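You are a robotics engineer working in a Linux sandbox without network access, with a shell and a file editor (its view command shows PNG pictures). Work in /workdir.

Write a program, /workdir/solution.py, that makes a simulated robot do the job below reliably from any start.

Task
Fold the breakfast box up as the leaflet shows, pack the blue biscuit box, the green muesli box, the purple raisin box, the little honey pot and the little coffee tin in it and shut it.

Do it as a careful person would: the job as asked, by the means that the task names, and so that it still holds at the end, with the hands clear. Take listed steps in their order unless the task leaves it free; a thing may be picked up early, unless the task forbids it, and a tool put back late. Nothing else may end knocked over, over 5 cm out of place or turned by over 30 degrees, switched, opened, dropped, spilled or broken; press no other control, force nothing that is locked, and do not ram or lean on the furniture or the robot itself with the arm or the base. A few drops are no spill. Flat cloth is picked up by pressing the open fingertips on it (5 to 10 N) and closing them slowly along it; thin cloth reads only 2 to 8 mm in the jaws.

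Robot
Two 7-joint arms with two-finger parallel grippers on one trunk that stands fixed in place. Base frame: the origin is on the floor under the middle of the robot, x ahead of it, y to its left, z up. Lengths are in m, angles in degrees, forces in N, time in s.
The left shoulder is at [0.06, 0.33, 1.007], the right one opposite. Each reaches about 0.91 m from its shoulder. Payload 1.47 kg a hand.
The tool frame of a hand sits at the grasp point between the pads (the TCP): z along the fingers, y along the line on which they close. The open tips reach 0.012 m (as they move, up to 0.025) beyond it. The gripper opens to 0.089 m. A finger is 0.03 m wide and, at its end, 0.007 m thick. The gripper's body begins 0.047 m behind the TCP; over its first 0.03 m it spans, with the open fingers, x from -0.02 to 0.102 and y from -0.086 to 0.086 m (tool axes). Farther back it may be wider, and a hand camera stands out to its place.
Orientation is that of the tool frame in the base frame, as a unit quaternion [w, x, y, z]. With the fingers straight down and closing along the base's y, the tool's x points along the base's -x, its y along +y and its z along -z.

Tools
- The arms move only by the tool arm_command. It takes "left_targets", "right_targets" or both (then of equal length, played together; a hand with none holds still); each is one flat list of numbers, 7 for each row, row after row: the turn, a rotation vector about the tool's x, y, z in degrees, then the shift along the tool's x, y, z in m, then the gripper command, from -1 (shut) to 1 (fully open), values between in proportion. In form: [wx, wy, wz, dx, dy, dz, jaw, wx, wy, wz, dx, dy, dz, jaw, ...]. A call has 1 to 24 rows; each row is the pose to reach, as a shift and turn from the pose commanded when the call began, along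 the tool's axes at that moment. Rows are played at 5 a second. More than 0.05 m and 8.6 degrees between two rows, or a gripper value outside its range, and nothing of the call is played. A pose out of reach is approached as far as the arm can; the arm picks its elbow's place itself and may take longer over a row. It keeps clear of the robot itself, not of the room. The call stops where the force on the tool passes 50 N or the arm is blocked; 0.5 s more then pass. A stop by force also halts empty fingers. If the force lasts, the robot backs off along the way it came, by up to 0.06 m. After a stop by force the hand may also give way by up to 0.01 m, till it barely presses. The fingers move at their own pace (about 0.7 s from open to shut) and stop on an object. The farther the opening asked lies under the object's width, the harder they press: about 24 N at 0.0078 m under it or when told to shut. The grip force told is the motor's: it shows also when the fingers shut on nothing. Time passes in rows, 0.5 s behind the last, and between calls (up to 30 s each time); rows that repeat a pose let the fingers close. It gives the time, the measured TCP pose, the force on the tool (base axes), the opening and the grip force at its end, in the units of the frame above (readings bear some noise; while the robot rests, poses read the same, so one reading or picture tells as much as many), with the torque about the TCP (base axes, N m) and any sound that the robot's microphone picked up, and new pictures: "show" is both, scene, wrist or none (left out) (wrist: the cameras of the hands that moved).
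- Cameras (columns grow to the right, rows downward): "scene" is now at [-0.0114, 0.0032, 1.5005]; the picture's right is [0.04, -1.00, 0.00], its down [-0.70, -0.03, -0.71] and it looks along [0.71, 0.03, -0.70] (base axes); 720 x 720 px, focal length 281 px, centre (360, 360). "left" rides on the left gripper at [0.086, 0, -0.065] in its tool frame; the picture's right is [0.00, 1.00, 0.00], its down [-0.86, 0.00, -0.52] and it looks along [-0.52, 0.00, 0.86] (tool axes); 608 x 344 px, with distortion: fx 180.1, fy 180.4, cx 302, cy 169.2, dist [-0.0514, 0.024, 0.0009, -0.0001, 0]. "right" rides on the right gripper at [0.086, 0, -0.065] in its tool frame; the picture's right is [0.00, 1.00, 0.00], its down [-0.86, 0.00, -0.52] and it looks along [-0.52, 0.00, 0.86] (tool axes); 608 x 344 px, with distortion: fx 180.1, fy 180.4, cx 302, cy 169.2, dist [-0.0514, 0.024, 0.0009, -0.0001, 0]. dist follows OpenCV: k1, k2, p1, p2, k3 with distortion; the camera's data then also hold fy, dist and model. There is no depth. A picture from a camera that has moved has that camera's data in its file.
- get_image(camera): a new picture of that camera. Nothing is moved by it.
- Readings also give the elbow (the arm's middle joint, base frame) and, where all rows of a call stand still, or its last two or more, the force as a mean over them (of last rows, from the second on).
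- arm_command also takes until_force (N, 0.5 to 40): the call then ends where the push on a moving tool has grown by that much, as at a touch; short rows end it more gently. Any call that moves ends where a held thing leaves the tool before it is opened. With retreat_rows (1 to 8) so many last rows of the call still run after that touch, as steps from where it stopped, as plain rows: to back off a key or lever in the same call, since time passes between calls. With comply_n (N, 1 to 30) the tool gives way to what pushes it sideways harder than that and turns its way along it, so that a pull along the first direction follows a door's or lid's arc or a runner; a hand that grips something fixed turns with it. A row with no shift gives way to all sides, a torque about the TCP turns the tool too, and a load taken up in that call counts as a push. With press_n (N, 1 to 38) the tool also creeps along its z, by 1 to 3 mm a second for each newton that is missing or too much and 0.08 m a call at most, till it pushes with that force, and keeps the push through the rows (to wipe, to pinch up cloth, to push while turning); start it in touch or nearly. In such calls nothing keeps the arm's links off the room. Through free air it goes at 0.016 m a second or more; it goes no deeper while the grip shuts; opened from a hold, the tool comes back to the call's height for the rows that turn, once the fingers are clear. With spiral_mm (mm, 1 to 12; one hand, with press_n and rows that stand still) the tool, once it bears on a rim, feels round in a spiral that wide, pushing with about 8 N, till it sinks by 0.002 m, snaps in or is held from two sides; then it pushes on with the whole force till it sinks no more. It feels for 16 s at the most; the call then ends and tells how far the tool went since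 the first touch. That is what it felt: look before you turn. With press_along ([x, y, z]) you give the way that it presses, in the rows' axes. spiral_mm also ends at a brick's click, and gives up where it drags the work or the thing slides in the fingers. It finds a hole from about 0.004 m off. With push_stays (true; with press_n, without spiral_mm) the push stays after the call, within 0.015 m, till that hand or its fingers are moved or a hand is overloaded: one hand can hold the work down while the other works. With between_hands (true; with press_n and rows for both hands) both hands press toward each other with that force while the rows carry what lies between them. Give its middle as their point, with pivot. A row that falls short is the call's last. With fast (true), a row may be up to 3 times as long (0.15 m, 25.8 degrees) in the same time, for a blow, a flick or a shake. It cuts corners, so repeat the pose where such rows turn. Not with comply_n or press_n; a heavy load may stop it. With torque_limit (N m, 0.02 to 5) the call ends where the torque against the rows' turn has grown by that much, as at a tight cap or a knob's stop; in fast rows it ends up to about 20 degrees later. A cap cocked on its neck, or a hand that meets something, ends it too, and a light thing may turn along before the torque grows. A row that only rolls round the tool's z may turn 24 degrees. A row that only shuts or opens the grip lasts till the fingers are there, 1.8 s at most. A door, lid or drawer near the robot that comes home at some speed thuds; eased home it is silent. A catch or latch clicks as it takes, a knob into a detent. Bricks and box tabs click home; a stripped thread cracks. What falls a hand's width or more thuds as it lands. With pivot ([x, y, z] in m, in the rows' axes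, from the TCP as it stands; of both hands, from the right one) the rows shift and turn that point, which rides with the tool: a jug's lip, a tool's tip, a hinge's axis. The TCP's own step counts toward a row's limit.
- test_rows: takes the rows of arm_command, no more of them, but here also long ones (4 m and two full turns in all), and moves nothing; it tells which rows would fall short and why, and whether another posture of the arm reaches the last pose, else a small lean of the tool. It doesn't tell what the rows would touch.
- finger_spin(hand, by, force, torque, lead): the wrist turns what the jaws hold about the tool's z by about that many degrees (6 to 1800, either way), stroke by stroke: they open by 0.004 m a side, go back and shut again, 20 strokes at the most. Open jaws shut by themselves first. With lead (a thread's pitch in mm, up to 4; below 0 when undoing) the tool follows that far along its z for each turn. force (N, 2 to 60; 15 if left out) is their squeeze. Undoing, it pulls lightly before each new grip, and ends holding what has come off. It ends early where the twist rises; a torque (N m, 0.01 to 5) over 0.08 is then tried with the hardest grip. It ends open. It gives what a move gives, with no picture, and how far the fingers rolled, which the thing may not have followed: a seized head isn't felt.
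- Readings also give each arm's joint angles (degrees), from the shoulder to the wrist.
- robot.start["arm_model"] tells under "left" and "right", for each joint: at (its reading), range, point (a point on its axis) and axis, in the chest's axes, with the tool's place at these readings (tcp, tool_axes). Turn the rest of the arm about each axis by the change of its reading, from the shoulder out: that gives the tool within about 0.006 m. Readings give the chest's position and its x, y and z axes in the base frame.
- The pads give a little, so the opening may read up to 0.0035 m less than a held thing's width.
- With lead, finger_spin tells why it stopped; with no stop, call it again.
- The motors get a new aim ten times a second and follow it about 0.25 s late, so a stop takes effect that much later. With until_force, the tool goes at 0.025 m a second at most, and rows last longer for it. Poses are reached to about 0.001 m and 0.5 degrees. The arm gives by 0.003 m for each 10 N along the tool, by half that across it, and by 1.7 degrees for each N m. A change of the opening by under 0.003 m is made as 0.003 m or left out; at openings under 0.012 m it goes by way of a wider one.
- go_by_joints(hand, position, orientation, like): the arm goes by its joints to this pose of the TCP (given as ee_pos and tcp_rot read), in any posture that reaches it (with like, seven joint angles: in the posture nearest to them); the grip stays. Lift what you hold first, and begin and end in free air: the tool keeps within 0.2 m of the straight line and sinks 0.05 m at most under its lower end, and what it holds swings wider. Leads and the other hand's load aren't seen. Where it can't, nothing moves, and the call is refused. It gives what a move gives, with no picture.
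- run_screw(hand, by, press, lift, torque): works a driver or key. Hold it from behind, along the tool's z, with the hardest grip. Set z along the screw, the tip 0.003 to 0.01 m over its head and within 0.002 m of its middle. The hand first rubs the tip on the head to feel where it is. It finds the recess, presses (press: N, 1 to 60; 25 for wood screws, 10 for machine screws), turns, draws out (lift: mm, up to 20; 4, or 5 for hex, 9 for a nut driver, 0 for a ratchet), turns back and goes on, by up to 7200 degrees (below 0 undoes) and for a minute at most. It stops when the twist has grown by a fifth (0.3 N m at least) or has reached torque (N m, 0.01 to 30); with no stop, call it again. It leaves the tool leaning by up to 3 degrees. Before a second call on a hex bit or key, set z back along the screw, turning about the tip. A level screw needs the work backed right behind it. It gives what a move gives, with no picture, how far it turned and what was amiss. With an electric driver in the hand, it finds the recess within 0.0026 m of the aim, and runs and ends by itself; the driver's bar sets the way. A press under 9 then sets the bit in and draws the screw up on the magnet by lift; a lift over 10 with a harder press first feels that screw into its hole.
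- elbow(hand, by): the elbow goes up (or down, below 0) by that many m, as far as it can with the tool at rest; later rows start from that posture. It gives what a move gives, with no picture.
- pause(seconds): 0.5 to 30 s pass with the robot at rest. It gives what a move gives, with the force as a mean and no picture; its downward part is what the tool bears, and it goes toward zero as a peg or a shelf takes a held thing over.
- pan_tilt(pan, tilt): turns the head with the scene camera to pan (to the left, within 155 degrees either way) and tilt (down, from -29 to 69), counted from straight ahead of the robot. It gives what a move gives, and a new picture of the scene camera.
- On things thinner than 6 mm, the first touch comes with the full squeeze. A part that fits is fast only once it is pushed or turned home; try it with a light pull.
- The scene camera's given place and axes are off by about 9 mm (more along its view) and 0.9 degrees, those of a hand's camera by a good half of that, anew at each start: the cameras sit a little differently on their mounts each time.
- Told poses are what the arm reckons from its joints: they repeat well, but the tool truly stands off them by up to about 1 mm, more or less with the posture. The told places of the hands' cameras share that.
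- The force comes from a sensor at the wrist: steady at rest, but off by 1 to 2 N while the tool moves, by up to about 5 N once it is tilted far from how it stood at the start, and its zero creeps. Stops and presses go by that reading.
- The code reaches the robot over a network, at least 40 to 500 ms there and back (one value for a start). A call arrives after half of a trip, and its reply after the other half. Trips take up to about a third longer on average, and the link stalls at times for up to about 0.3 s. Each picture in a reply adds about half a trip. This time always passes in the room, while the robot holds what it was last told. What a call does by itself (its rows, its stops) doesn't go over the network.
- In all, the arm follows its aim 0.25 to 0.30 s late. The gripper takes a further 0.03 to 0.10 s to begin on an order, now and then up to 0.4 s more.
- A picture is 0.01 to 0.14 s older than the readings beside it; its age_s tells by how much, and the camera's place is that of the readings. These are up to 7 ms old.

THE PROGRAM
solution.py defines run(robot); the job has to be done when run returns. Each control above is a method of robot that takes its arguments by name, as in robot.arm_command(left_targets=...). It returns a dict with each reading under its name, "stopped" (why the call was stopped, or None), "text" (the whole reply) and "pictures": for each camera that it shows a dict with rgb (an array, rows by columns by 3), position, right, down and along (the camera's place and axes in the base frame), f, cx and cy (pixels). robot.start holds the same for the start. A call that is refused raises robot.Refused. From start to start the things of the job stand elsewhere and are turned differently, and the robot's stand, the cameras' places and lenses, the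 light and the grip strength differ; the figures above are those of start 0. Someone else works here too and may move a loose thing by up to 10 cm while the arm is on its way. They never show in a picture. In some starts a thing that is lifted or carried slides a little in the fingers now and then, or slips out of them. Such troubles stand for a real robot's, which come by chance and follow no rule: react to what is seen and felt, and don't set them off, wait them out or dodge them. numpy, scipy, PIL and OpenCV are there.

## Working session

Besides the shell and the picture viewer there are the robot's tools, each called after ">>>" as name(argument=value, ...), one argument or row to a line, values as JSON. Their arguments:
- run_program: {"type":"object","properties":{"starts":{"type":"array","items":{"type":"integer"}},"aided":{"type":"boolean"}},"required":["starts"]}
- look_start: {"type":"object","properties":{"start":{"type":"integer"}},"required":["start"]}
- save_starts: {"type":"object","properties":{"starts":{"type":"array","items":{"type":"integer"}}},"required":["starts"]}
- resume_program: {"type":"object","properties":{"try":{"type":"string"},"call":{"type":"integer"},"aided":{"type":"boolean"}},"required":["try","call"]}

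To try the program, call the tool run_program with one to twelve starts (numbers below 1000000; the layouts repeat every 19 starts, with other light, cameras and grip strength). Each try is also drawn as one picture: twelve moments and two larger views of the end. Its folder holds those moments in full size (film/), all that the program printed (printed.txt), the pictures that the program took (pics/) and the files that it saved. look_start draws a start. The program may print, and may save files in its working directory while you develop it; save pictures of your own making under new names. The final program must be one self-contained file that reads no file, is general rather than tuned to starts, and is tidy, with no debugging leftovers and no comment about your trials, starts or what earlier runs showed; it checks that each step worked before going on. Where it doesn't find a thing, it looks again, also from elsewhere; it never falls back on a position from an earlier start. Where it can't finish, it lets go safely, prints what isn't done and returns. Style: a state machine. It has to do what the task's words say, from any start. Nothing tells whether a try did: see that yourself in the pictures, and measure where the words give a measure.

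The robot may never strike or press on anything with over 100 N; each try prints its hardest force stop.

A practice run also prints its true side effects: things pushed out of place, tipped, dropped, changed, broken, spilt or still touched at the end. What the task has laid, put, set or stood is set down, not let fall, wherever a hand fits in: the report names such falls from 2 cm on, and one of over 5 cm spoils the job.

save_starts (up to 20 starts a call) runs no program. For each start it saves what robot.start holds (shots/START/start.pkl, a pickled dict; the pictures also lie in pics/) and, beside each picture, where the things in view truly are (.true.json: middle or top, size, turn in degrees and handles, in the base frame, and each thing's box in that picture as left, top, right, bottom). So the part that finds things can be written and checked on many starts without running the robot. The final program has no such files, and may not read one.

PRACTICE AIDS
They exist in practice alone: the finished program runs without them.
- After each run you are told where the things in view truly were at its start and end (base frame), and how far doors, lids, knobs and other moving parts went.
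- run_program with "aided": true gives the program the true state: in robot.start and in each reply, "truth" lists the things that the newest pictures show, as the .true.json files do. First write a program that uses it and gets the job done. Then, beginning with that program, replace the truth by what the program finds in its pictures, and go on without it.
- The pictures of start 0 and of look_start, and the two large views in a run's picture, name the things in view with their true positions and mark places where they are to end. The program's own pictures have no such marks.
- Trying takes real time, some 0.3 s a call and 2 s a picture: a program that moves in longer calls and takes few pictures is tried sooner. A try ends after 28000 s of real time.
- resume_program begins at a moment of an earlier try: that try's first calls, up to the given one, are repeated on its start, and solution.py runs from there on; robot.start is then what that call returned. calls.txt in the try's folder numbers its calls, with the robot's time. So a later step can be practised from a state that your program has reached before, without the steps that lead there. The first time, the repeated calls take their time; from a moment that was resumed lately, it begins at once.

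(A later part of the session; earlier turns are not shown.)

```bash
cd /workdir; cat src/b_vision.py
```

```text
# ---------------------------------------------------------------- the box and the things

CARD = 0.0026
HALF_LENGTH = 0.1015
HALF_DEPTH = 0.0666
EAR_HINGE = 0.0631
SIDE_NAME = {1: 'right', -1: 'left'}


class Panel:
    """A convex piece of the blank. Its outline (mm, lying flat) begins with its crease."""

    def __init__(self, parent, outline):
        self.parent = parent
        corners = np.column_stack([np.array(outline) / 1000, np.zeros(len(outline))])
        sides = np.roll(corners, -1, axis=0) - corners
        lengths = np.linalg.norm(sides, axis=1)
        self.normals = np.cross(sides / lengths[:, None], UP)
        self.normals *= np.sign(self.normals[0] @ (corners[0] - corners.mean(axis=0)))
        self.offsets = (self.normals * corners).sum(axis=1)
        self.corners = corners
        self.crease_axis = np.cross(UP, self.normals[0])
        counts = np.maximum(1, (lengths / 0.007).astype(int))
        self.side = np.repeat(np.arange(len(corners)), counts)
        shares = np.concatenate([(np.arange(count) + 0.5) / count for count in counts])
        self.rim = corners[self.side] + sides[self.side] * shares[:, None]


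def cut_blank():
    def across(*half):
        return [(-half[0][0], half[0][1]), *half, *[(-x, y) for x, y in half[:0:-1]]]

    panels = {
        'base': Panel(None, across((101.5, -66.6), (101.5, 66.6))),
        'front wall': Panel('base', across((101.5, -66.6), (101.5, -116.7))),
        'wall top': Panel('front wall', across((101.5, -116.7), (101.5, -123.6))),
        'inner wall': Panel('wall top', across((99, -123.6), (95.5, -171))),
        'back wall': Panel('base', across((101.5, 66.6), (101.5, 116.5))),
        'lid': Panel('back wall', across((96.5, 116.5), (96.5, 239.5))),
        'flap': Panel('lid', across((92, 239.5), (81, 281))),
    }
    for sign, side in SIDE_NAME.items():
        for name, parent, outline in (
                ('side', 'base', [(101.5, -63.1), (101.5, 63.1), (152, 63.1), (152, -63.1)]),
                ('front ear', side + ' side', [(104, -63.1), (150, -63.1), (150, -107), (139, -123.5), (104, -123.5)]),
                ('back ear', side + ' side', [(104, 63.1), (150, 63.1), (150, 102), (139, 121), (104, 121)]),
                ('wing', 'lid', [(96.5, 234), (96.5, 122.5), (104, 124), (113, 131), (122, 141),
                                 (130, 153), (139, 169), (139, 218)])):
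            panels[f'{side} {name}'] = Panel(parent, [(sign * x, y) for x, y in outline])
    return panels


PANELS = cut_blank()
FLAT = dict.fromkeys(PANELS, 0.0)


def fold_up(angles):
    """For each panel the turn and shift that take it from the flat blank to the box frame."""
    placed = {None: (np.eye(3), UP * CARD / 2)}
    for name, panel in PANELS.items():
        axes, shift = placed[panel.parent]
        fold = turn(panel.crease_axis * angles[name])
        placed[name] = (axes @ fold, shift + axes @ (panel.corners[0] - fold @ panel.corners[0]))
    del placed[None]
    return placed


def panel_corners(angles):
    return [PANELS[name].corners @ axes.T + shift for name, (axes, shift) in fold_up(angles).items()]


def first_hit(placed, eye, points):
    """The share of the way from the eye to each point at which the first panel is met."""
    first = np.full(len(points), np.inf)
    for name, (axes, shift) in placed.items():
        start, rays = (eye - shift) @ axes, (points - eye) @ axes
        share = -start[2] / np.where(np.abs(rays[:, 2]) < 1e-9, 1e-9, rays[:, 2])
        spots = start + rays * share[:, None]
        inside = (spots @ PANELS[name].normals.T <= PANELS[name].offsets).all(axis=1) & (share > 0)
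        first = np.where(inside, np.minimum(first, share), first)
    return first


Rim = namedtuple('Rim', 'points outward')


def visible_rim(placed, eye):
    """The points on the panels' edges that the eye sees; where it sees the cut, they lie in its middle."""
    points, outward = [], []
    for panel, (axes, shift) in zip(PANELS.values(), placed.values()):
        rim, normals = panel.rim @ axes.T + shift, panel.normals[panel.side] @ axes.T
        across = np.cross(np.cross(axes[:, 2], normals), rim - eye)
        across /= np.linalg.norm(across, axis=1, keepdims=True)
        cut_hidden = ((eye - rim) * normals).sum(axis=1, keepdims=True) < 0
        points.append(rim + cut_hidden * axes[:, 2] * CARD / 2 * np.sign((eye - shift) @ axes[:, 2]))
        outward.append(across * np.sign((across * normals).sum(axis=1, keepdims=True)))
    rim = Rim(np.vstack(points), np.vstack(outward))
    seen = first_hit(placed, eye, rim.points) > 1 - 0.005 / np.linalg.norm(rim.points - eye, axis=1)
    return Rim(*(part[seen] for part in rim))


Thing = namedtuple('Thing', 'name colour length width height round slot')

THINGS = (
    Thing('blue biscuit box', 'blue', 0.070, 0.040, 0.020, False, (-0.043, 0.026)),
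    Thing('green muesli box', 'green', 0.060, 0.040, 0.020, False, (0.047, 0.026)),
    Thing('purple raisin box', 'purple', 0.050, 0.035, 0.018, False, (0.0, -0.024)),
    Thing('little honey pot', 'gold', 0.036, 0.036, 0.020, True, (0.062, -0.024)),
    Thing('little coffee tin', 'red', 0.038, 0.038, 0.020, True, (-0.062, -0.024)),
)
LABEL_RADIUS = 0.015


# ---------------------------------------------------------------- seeing

def sample(image, pixels):
    pixels = pixels.astype(np.float32)
    return cv2.remap(image, pixels[..., 0], pixels[..., 1], cv2.INTER_LINEAR)


def disc(radius):
    return cv2.getStructuringElement(cv2.MORPH_ELLIPSE, (2 * int(round(radius)) + 1,) * 2)


class Grid:
    """Square cells on a level plane; rows run along x and columns along y."""

    def __init__(self, low, high, cell):
        self.low, self.cell = np.array(low[:2], float), cell
        self.shape = tuple(np.round((np.array(high[:2]) - self.low) / cell).astype(int) + 1)

    def points(self, z):
        cells = np.moveaxis(np.indices(self.shape), 0, -1)
        return np.concatenate([self.low + cells * self.cell, np.full((*self.shape, 1), z)], axis=-1)

    def index(self, points):
        return (np.asarray(points)[..., :2] - self.low) / self.cell

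    def look_up(self, image, points):
        cells = np.clip(np.round(self.index(points)).astype(int), 0, np.array(self.shape) - 1)
        return image[cells[..., 0], cells[..., 1]]

    def paint(self, polygons):
        image = np.zeros(self.shape, np.uint8)
        for polygon in polygons:
            cv2.fillConvexPoly(image, np.round(self.index(polygon)[:, ::-1] * 16).astype(np.int32), 1, shift=4)
        return image


class Camera:
    """What is learnt of a camera: its colour cast, and how it sits off its told place (a turn and a shift)."""

    def __init__(self, name):
        self.name = name
        self.on_hand = name in SIDEWAYS
        self.mount = np.zeros(6)
        self.mount_doubt = np.repeat((0.5, 0.005) if self.on_hand else (0.9, 0.009), 3)
        self.table_colours = []

    def table_colour(self, rgb):
        """The colour of the dark grey table top in this camera's pictures, this one included."""
        coarse = cv2.blur(rgb, (5, 5))[::4, ::4].reshape(-1, 3)
        grey = coarse[np.ptp(coarse, axis=1) <= 0.3 * coarse.mean(axis=1)]
        level = grey.mean(axis=1)
        self.table_colours.append(np.median(grey[level <= np.percentile(level, 50 if self.on_hand else 15)], axis=0))
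        colours = np.maximum(self.table_colours, 1)
        levels = colours.mean(axis=1, keepdims=True)
        return np.median(colours / levels, axis=0) * np.median(levels)


class View:
    """A picture, balanced so that the table is grey. Of a hand's picture only the part above the fingers counts."""

    def __init__(self, camera, picture):
        self.camera = camera
        self.position = np.array(picture['position'], float)
        self.axes = np.column_stack([picture[key] for key in ('right', 'down', 'along')])
        self.focal = np.array([picture['f'], picture.get('fy', picture['f'])])
        self.centre = np.array([picture['cx'], picture['cy']])
        self.distortion = picture.get('dist', (0, 0, 0, 0, 0))
        rgb = picture['rgb'].astype(np.float32)
        if camera.on_hand:
            rgb = rgb[:int(self.centre[1] + 0.19 * self.focal[1])]
        self.size = np.array(rgb.shape[1::-1])
        table = camera.table_colour(rgb)
        self.tone = table.mean()
        self.rgb = (rgb * self.tone / table).astype(np.float32)
        self.warmth = self.rgb[..., 0] - self.rgb[..., 2]
        self.card = 2.0 * is_card(self.rgb) - 1
        dy, dx = np.gradient(np.log(self.rgb[..., 0] + 0.2 * self.tone))
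        near_card = cv2.dilate(self.card, disc(2)) > 0
        self.slopes = cv2.GaussianBlur(np.dstack([dx * dx, dx * dy, dy * dy]) * near_card[..., None], (0, 0), 0.8)

    def eye(self):
        return self.position + self.axes @ self.camera.mount[3:]

    def project(self, points, mount=None):
        mount = self.camera.mount if mount is None else mount
        seen = (points - self.position - self.axes @ mount[3:]) @ self.axes @ turn(mount[:3])
        depth = np.maximum(seen[..., 2], 0.3 * np.linalg.norm(seen, axis=-1))
        x, y = seen[..., 0] / depth, seen[..., 1] / depth
        k1, k2, p1, p2, k3 = self.distortion
        r = x * x + y * y
        gain = 1 + r * (k1 + r * (k2 + r * k3))
        bent = np.stack([x * gain + 2 * p1 * x * y + p2 * (r + 2 * x * x),
                         y * gain + p1 * (r + 2 * y * y) + 2 * p2 * x * y], axis=-1)
        return self.centre + self.focal * bent

    def shows(self, pixels, margin=0):
        return ((pixels > margin) & (pixels < self.size - 1 - margin)).all(axis=-1)

    def from_above(self, grid, z):
        """The picture as a map of the plane at height z, black where it shows nothing."""
        pixels = self.project(grid.points(z))
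        return sample(self.rgb, pixels) * self.shows(pixels)[..., None]

    def edge_lines(self, box, rim):
        """For each rim point its pixel, the way across the edge, and the pixels that a metre takes up that way."""
        pixels = self.project(box.world(rim.points))
        normals = (self.project(box.world(rim.points + 0.001 * rim.outward)) - pixels) / 0.001
        scale = np.linalg.norm(normals, axis=1)
        return pixels, normals / scale[:, None], scale


def is_card(rgb):
    red, green, blue = np.moveaxis(cv2.blur(rgb, (3, 3)), -1, 0)
    return (red - blue > 0.13 * (red + blue) + 2) & (green > 0.55 * red) & (green > blue) & (green < red)


def search_box(view, grid, table, angles, guess=None):
    """The box's frame, to about a cell and two degrees, from anywhere in the view."""
    card = is_card(view.from_above(grid, table)).astype(np.float32)
    window = Grid((-0.35, -0.35), (0.35, 0.35), grid.cell)
    eye = view.eye() - (guess.origin if guess else [0.55, 0, table])
    corners = panel_corners(angles)
    best = (-np.inf, None)
    for yaw in np.arange(-180, 180, 3):
        turned = [points @ turn(yaw * UP).T for points in corners]
        shape = window.paint([eye + (p - eye) * eye[2] / (eye[2] - p[:, 2:]) for p in turned])
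        pattern = 2 * shape.astype(np.float32) - cv2.dilate(shape, disc(0.025 / grid.cell))
        match = cv2.filter2D(card, -1, pattern, borderType=cv2.BORDER_CONSTANT) / shape.sum()
        cell = np.unravel_index(match.argmax(), match.shape)
        if match[cell] > best[0]:
            best = (match[cell], Frame(*(grid.low + np.array(cell) * grid.cell), table, yaw))
    return best[1] if best[0] > 0.5 else None


def find_outline(view, box, angles, span):
    """Where the picture shows the box's outline, within `span` of where it is expected."""
    placed = fold_up(angles)
    eye = box.local(view.eye())
    rim = visible_rim(placed, eye)
    keep = np.isinf(first_hit(placed, eye, rim.points + 0.004 * rim.outward))
    keep &= view.shows(view.project(box.world(rim.points)), 5)
    rim = Rim(*(part[keep] for part in rim))
    if len(rim.points) < 10:
        return None
    offsets = np.arange(-24, 24.1, 0.5)
    pixels, normals, scale = view.edge_lines(box, rim)
    lines, along = pixels[:, None] + offsets[:, None] * normals[:, None], normals[:, None, ::-1] * [1, -1]
    profiles = np.mean([sample(view.warmth, lines + step * along) for step in (-1.5, 0, 1.5)], axis=0)
    drop = -np.gradient(cv2.GaussianBlur(profiles, (0, 0), sigmaX=1.6, sigmaY=0.01), axis=1)
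    near = np.abs(offsets) <= np.clip(span * scale, 2, 22)[:, None]
    peak = np.where(near, drop, -np.inf).argmax(axis=1)
    before, top, after = (drop[np.arange(len(peak)), peak + k] for k in (-1, 0, 1))
    found = (top > 0.25 * np.percentile(top, 80)) & (top > 1.2) & (top >= np.maximum(before, after))
    fraction = (before - after) / np.minimum(2 * (before - 2 * top + after), -1e-6)
    pixels = pixels + normals * (offsets[peak] + 0.5 * fraction)[:, None]
    weight = np.interp(rim.points[:, 2], [CARD, 0.01, 0.055, 0.08], [1.0, 0.5, 0.5, 0.15])
    return rim.points[found], pixels[found], normals[found] * weight[found, None], weight.sum()


def fit_box(views, box, angles, spans=(0.012, 0.005, 0.003), cameras=()):
    """Lays the model's outline on the pictures, ever more closely; also corrects the mounts of `cameras`.

    Gives the box's frame and the share of the outline that is borne out.
    """
    doubt = np.concatenate([[0.03, 0.03, 10]] + [camera.mount_doubt for camera in cameras])
    share = 0.0
    for span in spans:
        edges = [(view, *found) for view in views if (found := find_outline(view, box, angles, span))]
        if not edges:
            return box, 0.0

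        def unpack(values):
            values = values * doubt
            return box.moved(*values[:3]), dict(zip(cameras, values[3:].reshape(-1, 6)))

        def misses(values):
            frame, mounts = unpack(values)
            return np.concatenate([((view.project(frame.world(points), mounts.get(view.camera)) - pixels)
                                    * normals).sum(axis=1) for view, points, pixels, normals, _ in edges])

        start = np.concatenate([np.zeros(3)] + [camera.mount for camera in cameras]) / doubt
        values = least_squares(lambda v: np.concatenate([misses(v), 0.7 * v]), start,
                               loss='cauchy', f_scale=150 * span).x
        weights = np.concatenate([np.linalg.norm(edge[3], axis=1) for edge in edges])
        share = weights[np.abs(misses(values)) < 1.2].sum() / sum(edge[4] for edge in edges)
        box, corrected = unpack(values)
        for camera, mount in corrected.items():
            camera.mount = mount
    return box, share


def agreement(view, box, angles):
    """A score for these angles: edges where the panels should have them, and card within the outline."""
    rim = visible_rim(fold_up(angles), box.local(view.eye()))
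    pixels, normals, _ = view.edge_lines(box, rim)
    (xx, xy, yy), (x, y) = sample(view.slopes, pixels[None])[0].T, normals.T
    steepness = np.sqrt(np.maximum(xx * x * x + 2 * xy * x * y + yy * y * y, 0))
    crowding = np.exp(-cdist(pixels, pixels, 'sqeuclidean') / 12).sum(axis=1)
    edges = ((np.tanh(steepness / 0.15) - 0.3) * view.shows(pixels, 2) / crowding).sum()
    shape = np.zeros(view.card.shape, np.uint8)
    for corners in panel_corners(angles):
        cv2.fillConvexPoly(shape, np.round(view.project(box.world(corners)) * 16).astype(np.int32), 1, shift=4)
    return edges + 0.02 * (view.card * shape).sum()


def fit_angles(view, box, before, likely):
    """The angles of all creases, after work that should have taken some of them from `before` to `likely`."""
    def score(trial):
        return agreement(view, box, trial) + sum(abs(trial[name] - likely[name]) < 10 for name in likely)

    angles = max(({**before, **{name: before[name] + share * (goal - before[name]) for name, goal in likely.items()}}
                  for share in np.linspace(0, 1, 11)), key=score)
    for name in likely:
        angles = max(({**angles, name: angle} for angle in np.arange(0, likely[name] + 30, 3)), key=score)
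        angles = max(({**angles, name: angles[name] + step} for step in (-2, -1, 0, 1, 2)), key=score)
    return {name: float(angle) if angle > 7 else 0.0 for name, angle in angles.items()}


class Table:
    """The table's height and front edge, where it is bare, and how far each spot is from anything tall."""

    grid = Grid((0.2, -0.8), (1.1, 0.8), 0.004)
    THICKNESS = 0.03

    def __init__(self, view, height):
        self.height = height
        points, rgb = self.grid.points(height), view.from_above(self.grid, height)
        red, _, blue = np.moveaxis(rgb, -1, 0)
        middle = np.abs(points[0, :, 1]) < 0.45
        warmth = np.percentile(((red - blue) / (red + blue + 1))[:, middle], 30, axis=1)
        fall = np.convolve(warmth, [-1] * 5 + [1] * 5, 'valid')[:int(0.35 / self.grid.cell)]
        floor_ends = self.grid.low[0] + (fall.argmax() + 4.5) * self.grid.cell
        self.front = floor_ends + (floor_ends - view.eye()[0]) * self.THICKNESS / (view.eye()[2] - height)
        on_top = points[..., 0] > self.front
        tone = np.percentile(blue[on_top & middle], 35)
        self.bare = on_top & (blue < 1.7 * tone)
        white = ((blue > 2.0 * tone) & on_top & ~is_card(rgb)).astype(np.uint8)
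        low = np.ones(self.grid.shape, np.uint8)
        for outline in cv2.findContours(white, cv2.RETR_EXTERNAL, cv2.CHAIN_APPROX_SIMPLE)[0]:
            if cv2.contourArea(outline) * self.grid.cell ** 2 > 0.015:
                cv2.fillConvexPoly(low, cv2.convexHull(outline), 0)
        self.free = cv2.distanceTransform(low, cv2.DIST_L2, 5) * self.grid.cell

    def clearance(self, balls):
        """How far the balls keep from the leaflet and the walls."""
        return (self.grid.look_up(self.free, balls) - balls[:, 3]).min()


def colour_signal(rgb, thing, cell):
    """An image in which the thing's top stands out: a box by its colour, a pot or tin by its white label."""
    red, green, blue = np.moveaxis(rgb, -1, 0)
    if thing.round:
        white = np.minimum(np.maximum(2 * blue - red, 0), np.minimum(red, green))
        label = cv2.morphologyEx(white, cv2.MORPH_CLOSE, disc(0.003 / cell))
        return cv2.morphologyEx(label, cv2.MORPH_TOPHAT, disc(0.022 / cell))
    signal = {'blue': blue - np.maximum(red, green), 'green': green - np.maximum(red, blue),
              'purple': np.minimum(red, blue) - green}[thing.colour]
    return cv2.morphologyEx(cv2.blur(np.maximum(signal, 0), (3, 3)), cv2.MORPH_CLOSE, disc(0.012 / cell))


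def top_pattern(thing, yaw, cell, ring):
    """Weights that take the mean over the thing's top less the mean over a ring around it."""
    half = int((np.hypot(thing.length, thing.width) / 2 + ring + 0.001) / cell)
    x, y = (np.indices((2 * half + 1,) * 2) - half) * cell
    if thing.round:
        beyond = np.hypot(x, y) - LABEL_RADIUS
    else:
        beyond = np.maximum(np.abs(x * cosd(yaw) + y * sind(yaw)) - thing.length / 2,
                            np.abs(y * cosd(yaw) - x * sind(yaw)) - thing.width / 2)
    top = np.clip(0.5 - beyond / cell, 0, 1)
    around = np.clip(0.5 - (beyond - ring) / cell, 0, 1) - top
    return (top / top.sum() - around / around.sum()).astype(np.float32)


def find_thing(view, thing, grid, floor, allowed=True):
    """The frame of a thing that lies on the level `floor`, or None."""
    rgb = view.from_above(grid, floor + thing.height)
    signal = colour_signal(rgb, thing, grid.cell) / view.tone
    allowed = allowed & cv2.erode(rgb.any(axis=-1).astype(np.uint8), disc((thing.length / 2 + 0.004) / grid.cell),
                                  borderValue=0).astype(bool)
    if thing.round:
        red, green, blue = np.moveaxis(cv2.blur(rgb, (3, 3)), -1, 0)
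        redness = cv2.dilate(np.minimum(red - 2 * green + blue, red - blue), disc(0.026 / grid.cell)) / view.tone
        allowed = allowed & ((redness > 0.25) == (thing.colour == 'red'))

    def best_of(yaws, ring):
        matches = [cv2.filter2D(signal, -1, top_pattern(thing, yaw, grid.cell, ring)) * allowed for yaw in yaws]
        which, *cell = np.unravel_index(np.argmax(matches), (len(yaws), *grid.shape))
        return yaws[which], tuple(cell), matches[which][tuple(cell)]

    yaw, cell, contrast = best_of([0], 0.005) if thing.round else best_of(np.arange(0, 180, 12), 0.02)
    if contrast < (0.85 if thing.round else 0.14):
        return None
    if not thing.round:
        allowed = allowed & (np.linalg.norm(np.moveaxis(np.indices(grid.shape), 0, -1) - cell, axis=-1)
                             < 0.008 / grid.cell)
        yaw, cell, _ = best_of(yaw + np.arange(-10, 10.1, 1), 0.005)
    return Frame(*(grid.low + np.array(cell) * grid.cell), floor, yaw)
```

```bash
cd /workdir; cat src/c_plans.py
```

```text
# ---------------------------------------------------------------- plans
#
# A plan is a list of moves. It is only geometry, so it can be weighed before anything moves.

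CARRY_HEIGHT = 0.028

Move = namedtuple('Move', 'kind paths step wait grip force', defaults=(0.04, 0.0, None, None))


def travel(hand, pose):
    """Through free air, over everything on the table."""
    return Move('travel', {hand: [pose]})


def feel(hand, pose):
    """Slowly, where nothing should be in the way."""
    return Move('feel', {hand: [pose]})


def stroke(hand, poses, step=0.04, wait=0.0, grip=None):
    """Along the poses; then `wait` seconds pass, and the fingers must hold something `grip` thick."""
    return Move('stroke', {hand: list(poses)}, step, wait, grip)


    return Move('together', {'left': left, 'right': right}, 0.01)


def bear(hand, poses, force, step=0.003):
    """Along the poses, pressing down with this force."""
    return Move('bear', {hand: list(poses)}, step, force=force)


def press(hand, box, spot, axes, force):
    """The moves that hold the card down with the shut fingertips, and those that let it go."""
    z = CARD + FINGER_HALF_WIDTH * abs(axes[2, 0]) + FINGER_END * abs(axes[2, 1])
    touch, near, above = (box.pose([*spot, z + rise], axes) for rise in (0.0, 0.005, 0.07))
    return ([travel(hand, above), feel(hand, near), bear(hand, [touch], force)],
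            [stroke(hand, [near], 0.004), stroke(hand, [above])])


Wall = namedtuple('Wall', 'spot along thickness')
FRONT_WALL = Wall((0.0, -0.063), 0, 0.0096)


def side_wall(sign, y=0.0):
    return Wall((sign * HALF_LENGTH, y), 90, CARD)


def pinch(hand, box, wall, camera, z):
    """The moves that take a standing wall between the fingers; they end with the fingertips at height z."""
    axes = attitude(wall.along + 90 - 90 * camera)
    lean = 0.004 * np.sign(wall.spot[0])
    x, y = wall.spot
    return [travel(hand, box.pose([x + lean, y, 0.075], axes, 0.04)),
            feel(hand, box.pose([x + lean, y, z + 0.003], axes, 0.04)),
            stroke(hand, [box.pose([x, y, z + 0.001], axes, 0.02)] * 2 + [box.pose([x, y, z], axes)] * 4,
                   grip=wall.thickness)]


def let_go(hand, pose):
    """Opens the fingers from a pinch at `pose` and lifts them over the walls."""
    opened = pose._replace(width=0.034)
    return [stroke(hand, [opened] * 3 + [shifted(opened, 0.07 * UP)], 0.03)]


def steering_plan(hand, box, wall, camera, frames, z):
    """Slides and turns the box through the frames by one of its walls."""
    take = pinch(hand, box, wall, camera, z)
    axes = box.axes.T @ take[-1].paths[hand][-1].axes
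    path = [frame.pose([*wall.spot, z + 0.002], axes) for frame in frames] + [frames[-1].pose([*wall.spot, z], axes)]
    return take + [stroke(hand, path, 0.012, grip=wall.thickness)] + let_go(hand, path[-1])


def dragging_plan(hand, box, spot, camera, shift):
    """Slides the flat blank along under the spread fingertips."""
    axes = attitude(camera)
    touch, near, above = (box.pose([*spot, CARD + rise], axes, OPEN) for rise in (0.0, 0.005, 0.07))
    return [travel(hand, above), feel(hand, near), bear(hand, [touch, shifted(touch, shift)], 9, 0.002),
            stroke(hand, [shifted(near, shift)], 0.004), stroke(hand, [shifted(above, shift)])]


class Lifter:
    """The two spread fingertips at a panel's free edge. Places are (outward from the crease, height)."""

    def __init__(self, hand, box, crease, outward, length, width, camera=1):
        self.hand, self.box, self.length, self.width, self.camera = hand, box, length, width, camera
        self.crease, self.outward = np.array([*crease, 0.0]), heading(outward)

    def pose(self, first, second=None):
        aside = np.cross(UP, self.outward) * (self.width + 0.007) / 2
        one, other = (self.crease + self.outward * out + UP * z + aside * sign
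                      for sign, (out, z) in ((1, first), (-1, second or first)))
        y = unit(one - other)
        x = unit(np.cross(y, UP))
        axes = np.column_stack([x * self.camera, -y * self.camera, -np.cross(x, y)])
        return self.box.pose((one + other) / 2 + FINGER_HALF_WIDTH * x, axes, self.width)

    def stroke(self, places, step, wait=0.0):
        return stroke(self.hand, [self.pose(place) for place in places], step, wait)

    def catch(self, bite):
        """One fingertip presses on the edge and rubs it up; the other one then gets under it."""
        end = self.length
        above, near, down = (self.pose((end + 0.006, z), (end + 0.014, z + 0.0005)) for z in (0.07, 0.006, 0.0))
        steps = [((end - bite, 0.0), (end, 0.0005)), ((end - bite, 0.006), (end, 0.0005)),
                 ((end, 0.006), (end - bite, 0.0005)), ((end, 0.003), (end - bite, 0.003))]
        return [travel(self.hand, above), feel(self.hand, near),
                bear(self.hand, [down] + [self.pose(*step) for step in steps], 2.2)]

    def at_edge(self, angle, bite):
        bite = np.interp(angle, [20, 45], [bite, 0.002])
        under = np.interp(angle, [10, 60, 90], [0.005, 0.006, 0.012])
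        return (self.length - bite) * cosd(angle), (self.length - 0.3 * bite) * sind(angle) - under

    def lift(self, start, goal, bite):
        """Raises the panel by its edge from the angle `start` to `goal`."""
        lowest = np.degrees(0.009 / self.length)
        if start < lowest + 4:
            moves = self.catch(bite)
        else:
            out, z = self.at_edge(max(lowest, min(start, goal) - 12), bite)
            moves = [travel(self.hand, self.pose((out + bite + 0.012, z + 0.07))),
                     feel(self.hand, self.pose((out + bite + 0.012, z)))]
        angles = np.linspace(max(lowest, min(start, goal) - 12), goal, 20)
        return moves + [self.stroke([self.at_edge(angle, bite) for angle in angles], 0.012)]

    def on_face(self, angles):
        radius = self.length - 0.012
        return [(radius * cosd(angle) + CARD / 2 * sind(angle), radius * sind(angle) + CARD / 2 * (1 - cosd(angle)))
                for angle in angles]

    def fold(self, start, goal, bite):
        """Raises the panel and bends it on to `goal`, where it is held so that the crease sets."""
        moves = self.lift(start, 90, bite)
        if goal > 95:
            moves.append(self.stroke(self.on_face(np.linspace(95, goal, 10)), 0.01, wait=8))
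        return moves + [self.stroke(self.on_face(np.linspace(goal, 90, 5)) + [(0.03, 0.04), (0.035, 0.08)], 0.02)]


def side_plan(box, angles, sign, worker, camera, holding):
    """Folds a side up while the other hand holds the base down with the attitude `holding`."""
    hold, release = press(OTHER[worker], box, (-sign * 0.03, 0.0), holding, 17)
    lifter = Lifter(worker, box, (sign * HALF_LENGTH, 0.0), 90 - 90 * sign, 0.0505, OPEN, camera)
    return hold + lifter.fold(angles[SIDE_NAME[sign] + ' side'], 140, 0.007) + release


def ear_plan(box, end, ears):
    """Sweeps ears in at the front (end -1) or the back (1); `ears` gives each side's angle and how far to bend it."""
    worker = 'left' if end > 0 else 'right'
    axes = attitude(90 * end)

    def behind(sign, angle, z=0.016):
        gap = CARD / 2 + FINGER_HALF_WIDTH * abs(sind(angle)) + 0.013 * abs(cosd(angle))
        return box.pose([sign * (HALF_LENGTH - 0.04 * sind(angle) + gap * cosd(angle)),
                         end * (EAR_HINGE + 0.04 * cosd(angle) + gap * sind(angle)), z], axes)

    moves, release = press(OTHER[worker], box, (0.0, -end * 0.105), attitude(-90 * end, 15, -90 * end), 17)
    for sign, (start, goal) in ears.items():
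        start = min(start, 90) - 32
        moves += [travel(worker, behind(sign, start, 0.075)), feel(worker, behind(sign, start)),
                  stroke(worker, [behind(sign, angle) for angle in np.linspace(start, goal, 20)], 0.012, wait=5),
                  stroke(worker, [behind(sign, angle) for angle in np.linspace(goal, 70, 6)]
                         + [behind(sign, 70, 0.075)])]
    return moves + release


def front_plan(box, angles):
    """Raises the front wall, rolls the inner wall over the ears and presses its tabs home."""
    wall = side_wall(-1, 0.028)
    moves = pinch('left', box, wall, 1, 0.006)
    pinched = moves[-1].paths['left'][-1]
    moves.append(stroke('left', [pressing('left', box.pose([*wall.spot, CARD], attitude(90)), 10)], 0.004))

    lifter = Lifter('right', box, (0.0, -HALF_DEPTH), -90, 0.1045, 0.045)
    moves += lifter.lift(angles['front wall'], 80, 0.007)
    moves += [lifter.stroke([(0.01, 0.09), (0.0, 0.09), (-0.01, 0.088), (-0.02, 0.082), (-0.03, 0.074),
                             (-0.038, 0.064), (-0.04, 0.056), (-0.04, 0.048)], 0.004, wait=3),
              lifter.stroke([(-0.034, 0.08), (0.0, 0.11), (0.05, 0.12)], 0.006)]

    def astride(inner, z, width):
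        """The fingers on both sides of the wall, the inner one's face at y = `inner`."""
        return box.pose([0.02, inner - width / 2, z], attitude(0), width)

    moves += [travel('right', astride(-0.13, 0.12, 0.04)),
              stroke('right', [astride(-0.125, 0.08, 0.04), astride(-0.045, 0.08, 0.04)], 0.01),
              stroke('right', [astride(-0.033, 0.065, 0.04)]
                     + [astride(inner, z, inner + 0.069) for inner, z in (
                         (-0.030, 0.054), (-0.030, 0.046), (-0.031, 0.038), (-0.034, 0.030), (-0.039, 0.024),
                         (-0.043, 0.02), (-0.042, 0.014), (-0.042, 0.007))], 0.003),
              stroke('right', [astride(inner, 0.007, width) for inner, width in (
                  (-0.045, 0.02), (-0.050, 0.012), (-0.055, 0.006), (-0.06, 0.0), (-0.063, 0.0)) for _ in range(4)],
                  wait=6),
              stroke('right', [astride(-0.063, 0.014, 0.0)] * 4, 0.002, wait=3, grip=FRONT_WALL.thickness),
              stroke('right', [astride(-0.048, 0.014, 0.03)] * 3 + [astride(-0.048, 0.08, 0.03)], 0.03)]
    return moves + locking_plan(box) + [stroke('left', [pinched], 0.004)] + let_go('left', pinched)


def locking_plan(box, x=0.03):
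    """Presses on the front wall's top, so that the inner wall's tabs go into their slots."""
    above, near, pressed = (box.pose([x, -0.0605, z], attitude(0)) for z in (0.085, 0.058, 0.038))
    return [travel('right', above), stroke('right', [near], 0.01), stroke('right', [pressed], 0.002, wait=1),
            stroke('right', [near], 0.005), stroke('right', [above])]


def lid_edge_plan(box, angles, name, goal):
    """Creases the flap or a wing while the right hand holds the lid down."""
    crease, outward, length, width, spot, holding = {
        'flap': ((0.0, 0.2395), 90, 0.0415, OPEN, (0.0, 0.17), attitude(0, 22, -90)),
        'right wing': ((0.0965, 0.195), 0, 0.0425, 0.03, (-0.01, 0.17), attitude(150, 22, -90)),
        'left wing': ((-0.0965, 0.195), 180, 0.0425, 0.03, (0.02, 0.17), attitude(0, 25, -90))}[name]
    hold, release = press('right', box, spot, holding, 20)
    return hold + Lifter('left', box, crease, outward, length, width).fold(angles[name], goal, 0.006) + release


BACK_CREASE = np.array([0.0, HALF_DEPTH, CARD / 2])
LID_CREASE = np.array([0.0, HALF_DEPTH, 0.0513])
LID_DEPTH = 0.123


def on_panel(crease, radius, angle, off=0.0):
    """A point `off` outside a panel that rises from a crease along x at this angle to the table."""
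    return crease + [0.0, radius * cosd(angle) + off * sind(angle), radius * sind(angle) - off * cosd(angle)]


def back_plan(box):
    """Tips the box by its front wall to get the left hand under the lid, which then raises the back wall."""
    moves = pinch('right', box, FRONT_WALL, 1, 0.008)
    pinched = moves[-1].paths['right'][-1]
    foot = box.world([0.0, -0.068, 0.0])
    tips = [turn(angle * box.axes[:, 0]) for angle in np.linspace(0, 9, 6)]
    tipped = [Pose(foot + tip @ (pinched.tcp - foot), tip @ pinched.axes, 0.0) for tip in tips]
    axes = attitude(0, 55, 90)

    def under(angles):
        return [box.pose(on_panel(BACK_CREASE, np.interp(angle, [60, 90], [0.152, 0.11]), angle, 0.007), axes)
                for angle in angles]

    return moves + [travel('left', box.pose([0.0, 0.31, 0.09], axes)),
                    stroke('right', tipped, grip=FRONT_WALL.thickness),
                    feel('left', box.pose([0.0, 0.29, 0.02], axes)),
                    stroke('left', [box.pose([0.0, 0.222, 0.02], axes)], 0.015), stroke('right', tipped[::-1]),
                    stroke('left', under(np.linspace(12, 97, 14)), 0.015, wait=5),
                    stroke('left', under(np.linspace(97, 38, 9)) + [box.pose([0.0, 0.26, 0.08], axes)], 0.02),
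                    *let_go('right', pinched)]


def shutting_plan(box, angles):
    """The left hand brings the lid over; the right one holds the box and then steers the flap in."""
    def pusher(gap, back_wall=None):
        """The open left hand, with one finger on the lid, open by `gap` degrees, and one behind the back wall."""
        lean = np.interp(gap, [0, 35, 60], [15, 45, 55])
        off = CARD / 2 + 0.003 * abs(sind(lean - gap))
        radius = ((OPEN + 0.003) * cosd(lean) + off * sind(gap) - 0.0019) / cosd(gap) if gap < 38 else 0.078
        finger = on_panel(LID_CREASE, radius, 180 - gap, off)
        if back_wall is not None:
            finger = on_panel(BACK_CREASE, np.interp(back_wall, [60, 90], [0.152, 0.128]), back_wall, 0.003)
        return box.pose(finger - (OPEN / 2 + 0.003) * np.array([0, -cosd(lean), sind(lean)]),
                        attitude(0, lean, 90), OPEN)

    def horn(y, z):
        """The right hand, low and a little open, with its upper fingertip at (y, z)."""
        return box.pose([0, y, z] - (0.0125 + FINGER_END) * np.array([0, cosd(62), sind(62)]),
                        attitude(0, 62, -90), 0.025)

    def on_flap(gap, fold):
        return horn(*on_panel(on_panel(LID_CREASE, LID_DEPTH, 180 - gap), 0.033, 180 - gap + fold, CARD / 2)[1:])

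    def on_wall(*places):
        return [box.pose([0, y, z], attitude(0, 55, -90), 0.008) for y, z in places]

    start = angles['back wall'] - 10
    lowering, tucking = np.linspace(40, 27, 10), np.linspace(27, 15, 13)
    return [travel('right', *on_wall((-0.075, 0.075))), stroke('right', on_wall((-0.068, 0.0525)), 0.01),
            stroke('right', on_wall((-0.065, 0.049), (-0.065, 0.040)), 0.003),
            travel('left', shifted(pusher(90, start), 0.06 * box.axes[:, 1])),
            stroke('left', [pusher(90, angle) for angle in np.linspace(start, 90, 10)], 0.02),
            stroke('left', [pusher(gap) for gap in np.linspace(90, 40, 14)], 0.01),
            stroke('right', on_wall((-0.07, 0.054), (-0.1, 0.075)), 0.005),
            stroke('right', [horn(-0.1, 0.15), on_flap(40, 25)]),
            stroke('right', [on_flap(40, fold) for fold in np.linspace(25, 92, 8)], 0.01),
            together([pusher(gap) for gap in lowering], [on_flap(gap, 92) for gap in lowering]),
            stroke('right', [horn(-0.055, 0.073), horn(-0.038, 0.073)], 0.003),
            together([pusher(gap) for gap in tucking],
                     [horn(-0.038, np.interp(gap, [18, 27], [0.064, 0.073])) for gap in tucking]),
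            stroke('right', [horn(-0.06, 0.064)], 0.004), stroke('right', [horn(-0.1, 0.08)], 0.02),
            stroke('left', [pusher(gap) for gap in np.linspace(15, 0, 10)], 0.005, wait=8),
            stroke('left', [shifted(pusher(0), rise * UP) for rise in (0.005, 0.02, 0.08)], 0.01)]


def grip_width(thing, axes):
    return thing.length if abs(axes[0, 1]) > 0.7 else thing.width


def gripping(thing, place, axes, play=-0.005):
    """The pose that grips a thing with the attitude `axes` in its frame, with `play` at each finger."""
    width = grip_width(thing, axes)
    pose = place.pose([0.0, 0.0, 0.008 + 0.006 * np.hypot(*axes[:2, 2])], axes, width)
    return pose._replace(width=min(width + 2 * play, OPEN))


def taking_plan(hand, thing, place, axes):
    """Its first pose shows the thing to the hand's camera."""
    around = gripping(thing, place, axes, 0.0095)
    return [travel(hand, shifted(around, -0.09 * around.axes[:, 2])), feel(hand, around),
            stroke(hand, [gripping(thing, place, axes)] * 4, grip=grip_width(thing, axes))]


def carrying_plan(hand, thing, place, axes, way, goal):
    """Takes a thing, carries it low over the table and through the frames `way`, and sets it down at `goal`."""
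    stops = [gripping(thing, frame, axes) for frame in (place.moved(dz=CARRY_HEIGHT), *way)]
    path = [pose for start, end in zip(stops, stops[1:]) for pose in (*swing_through(hand, start, end), end)]
    return taking_plan(hand, thing, place, axes) + [
        stroke(hand, stops[:1] * 2 + path, 0.025, grip=grip_width(thing, axes)),
        Move('set down', {hand: [gripping(thing, goal, axes, 0.003)]})]


def looking_pose(box, spot, camera, height):
    """A pose from which the hand's camera looks down on a spot in the box frame."""
    return box.pose([*spot, height] - 0.045 * heading(camera), attitude(camera, 12, camera + 180), OPEN)


def hand_balls(hand, pose):
    """The hand and forearm as balls: x, y, z and radius."""
    finger, knuckle, tip = pose.width / 2 + 0.006, 0.02 + 0.42 * pose.width, tip_length(pose.width)
    balls = np.array([ball for side in (-1, 1) for ball in (
        (0, side * finger, tip - 0.014, 0.015), (0, side * finger, tip - 0.035, 0.015),
        (0, side * knuckle, -0.06, 0.026), (0.075, side * 0.02, -0.075, 0.03))]
        + [(0, 0, z, 0.048) for z in (-0.1, -0.15, -0.2, -0.265)])
    balls[:, :3] = pose.tcp + balls[:, :3] @ pose.axes.T
    wrist = balls[-1, :3]
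    toward_elbow = unit(unit(shoulder(hand) - wrist) + 0.4 * UP)
    return np.vstack([balls, *[(*(wrist + toward_elbow * length), 0.05) for length in (0.08, 0.16, 0.24)]])


def gap_between(balls, others):
    return (cdist(balls[:, :3], others[:, :3]) - balls[:, 3:] - others[:, 3]).min()


def box_balls(box, angles):
    """The edges of all panels as small balls."""
    rims = box.world(np.vstack([PANELS[name].rim @ axes.T + shift for name, (axes, shift) in fold_up(angles).items()]))
    return np.column_stack([rims, np.full(len(rims), CARD / 2)])


def thing_balls(thing, place):
    """The thing as a row of balls as wide as it is."""
    half = (thing.length - thing.width) / 2
    radius = thing.width * (0.5 if thing.round else 0.62)
    return np.array([(*place.world([x, 0, thing.height / 2]), radius) for x in (-half, 0, half)])
```

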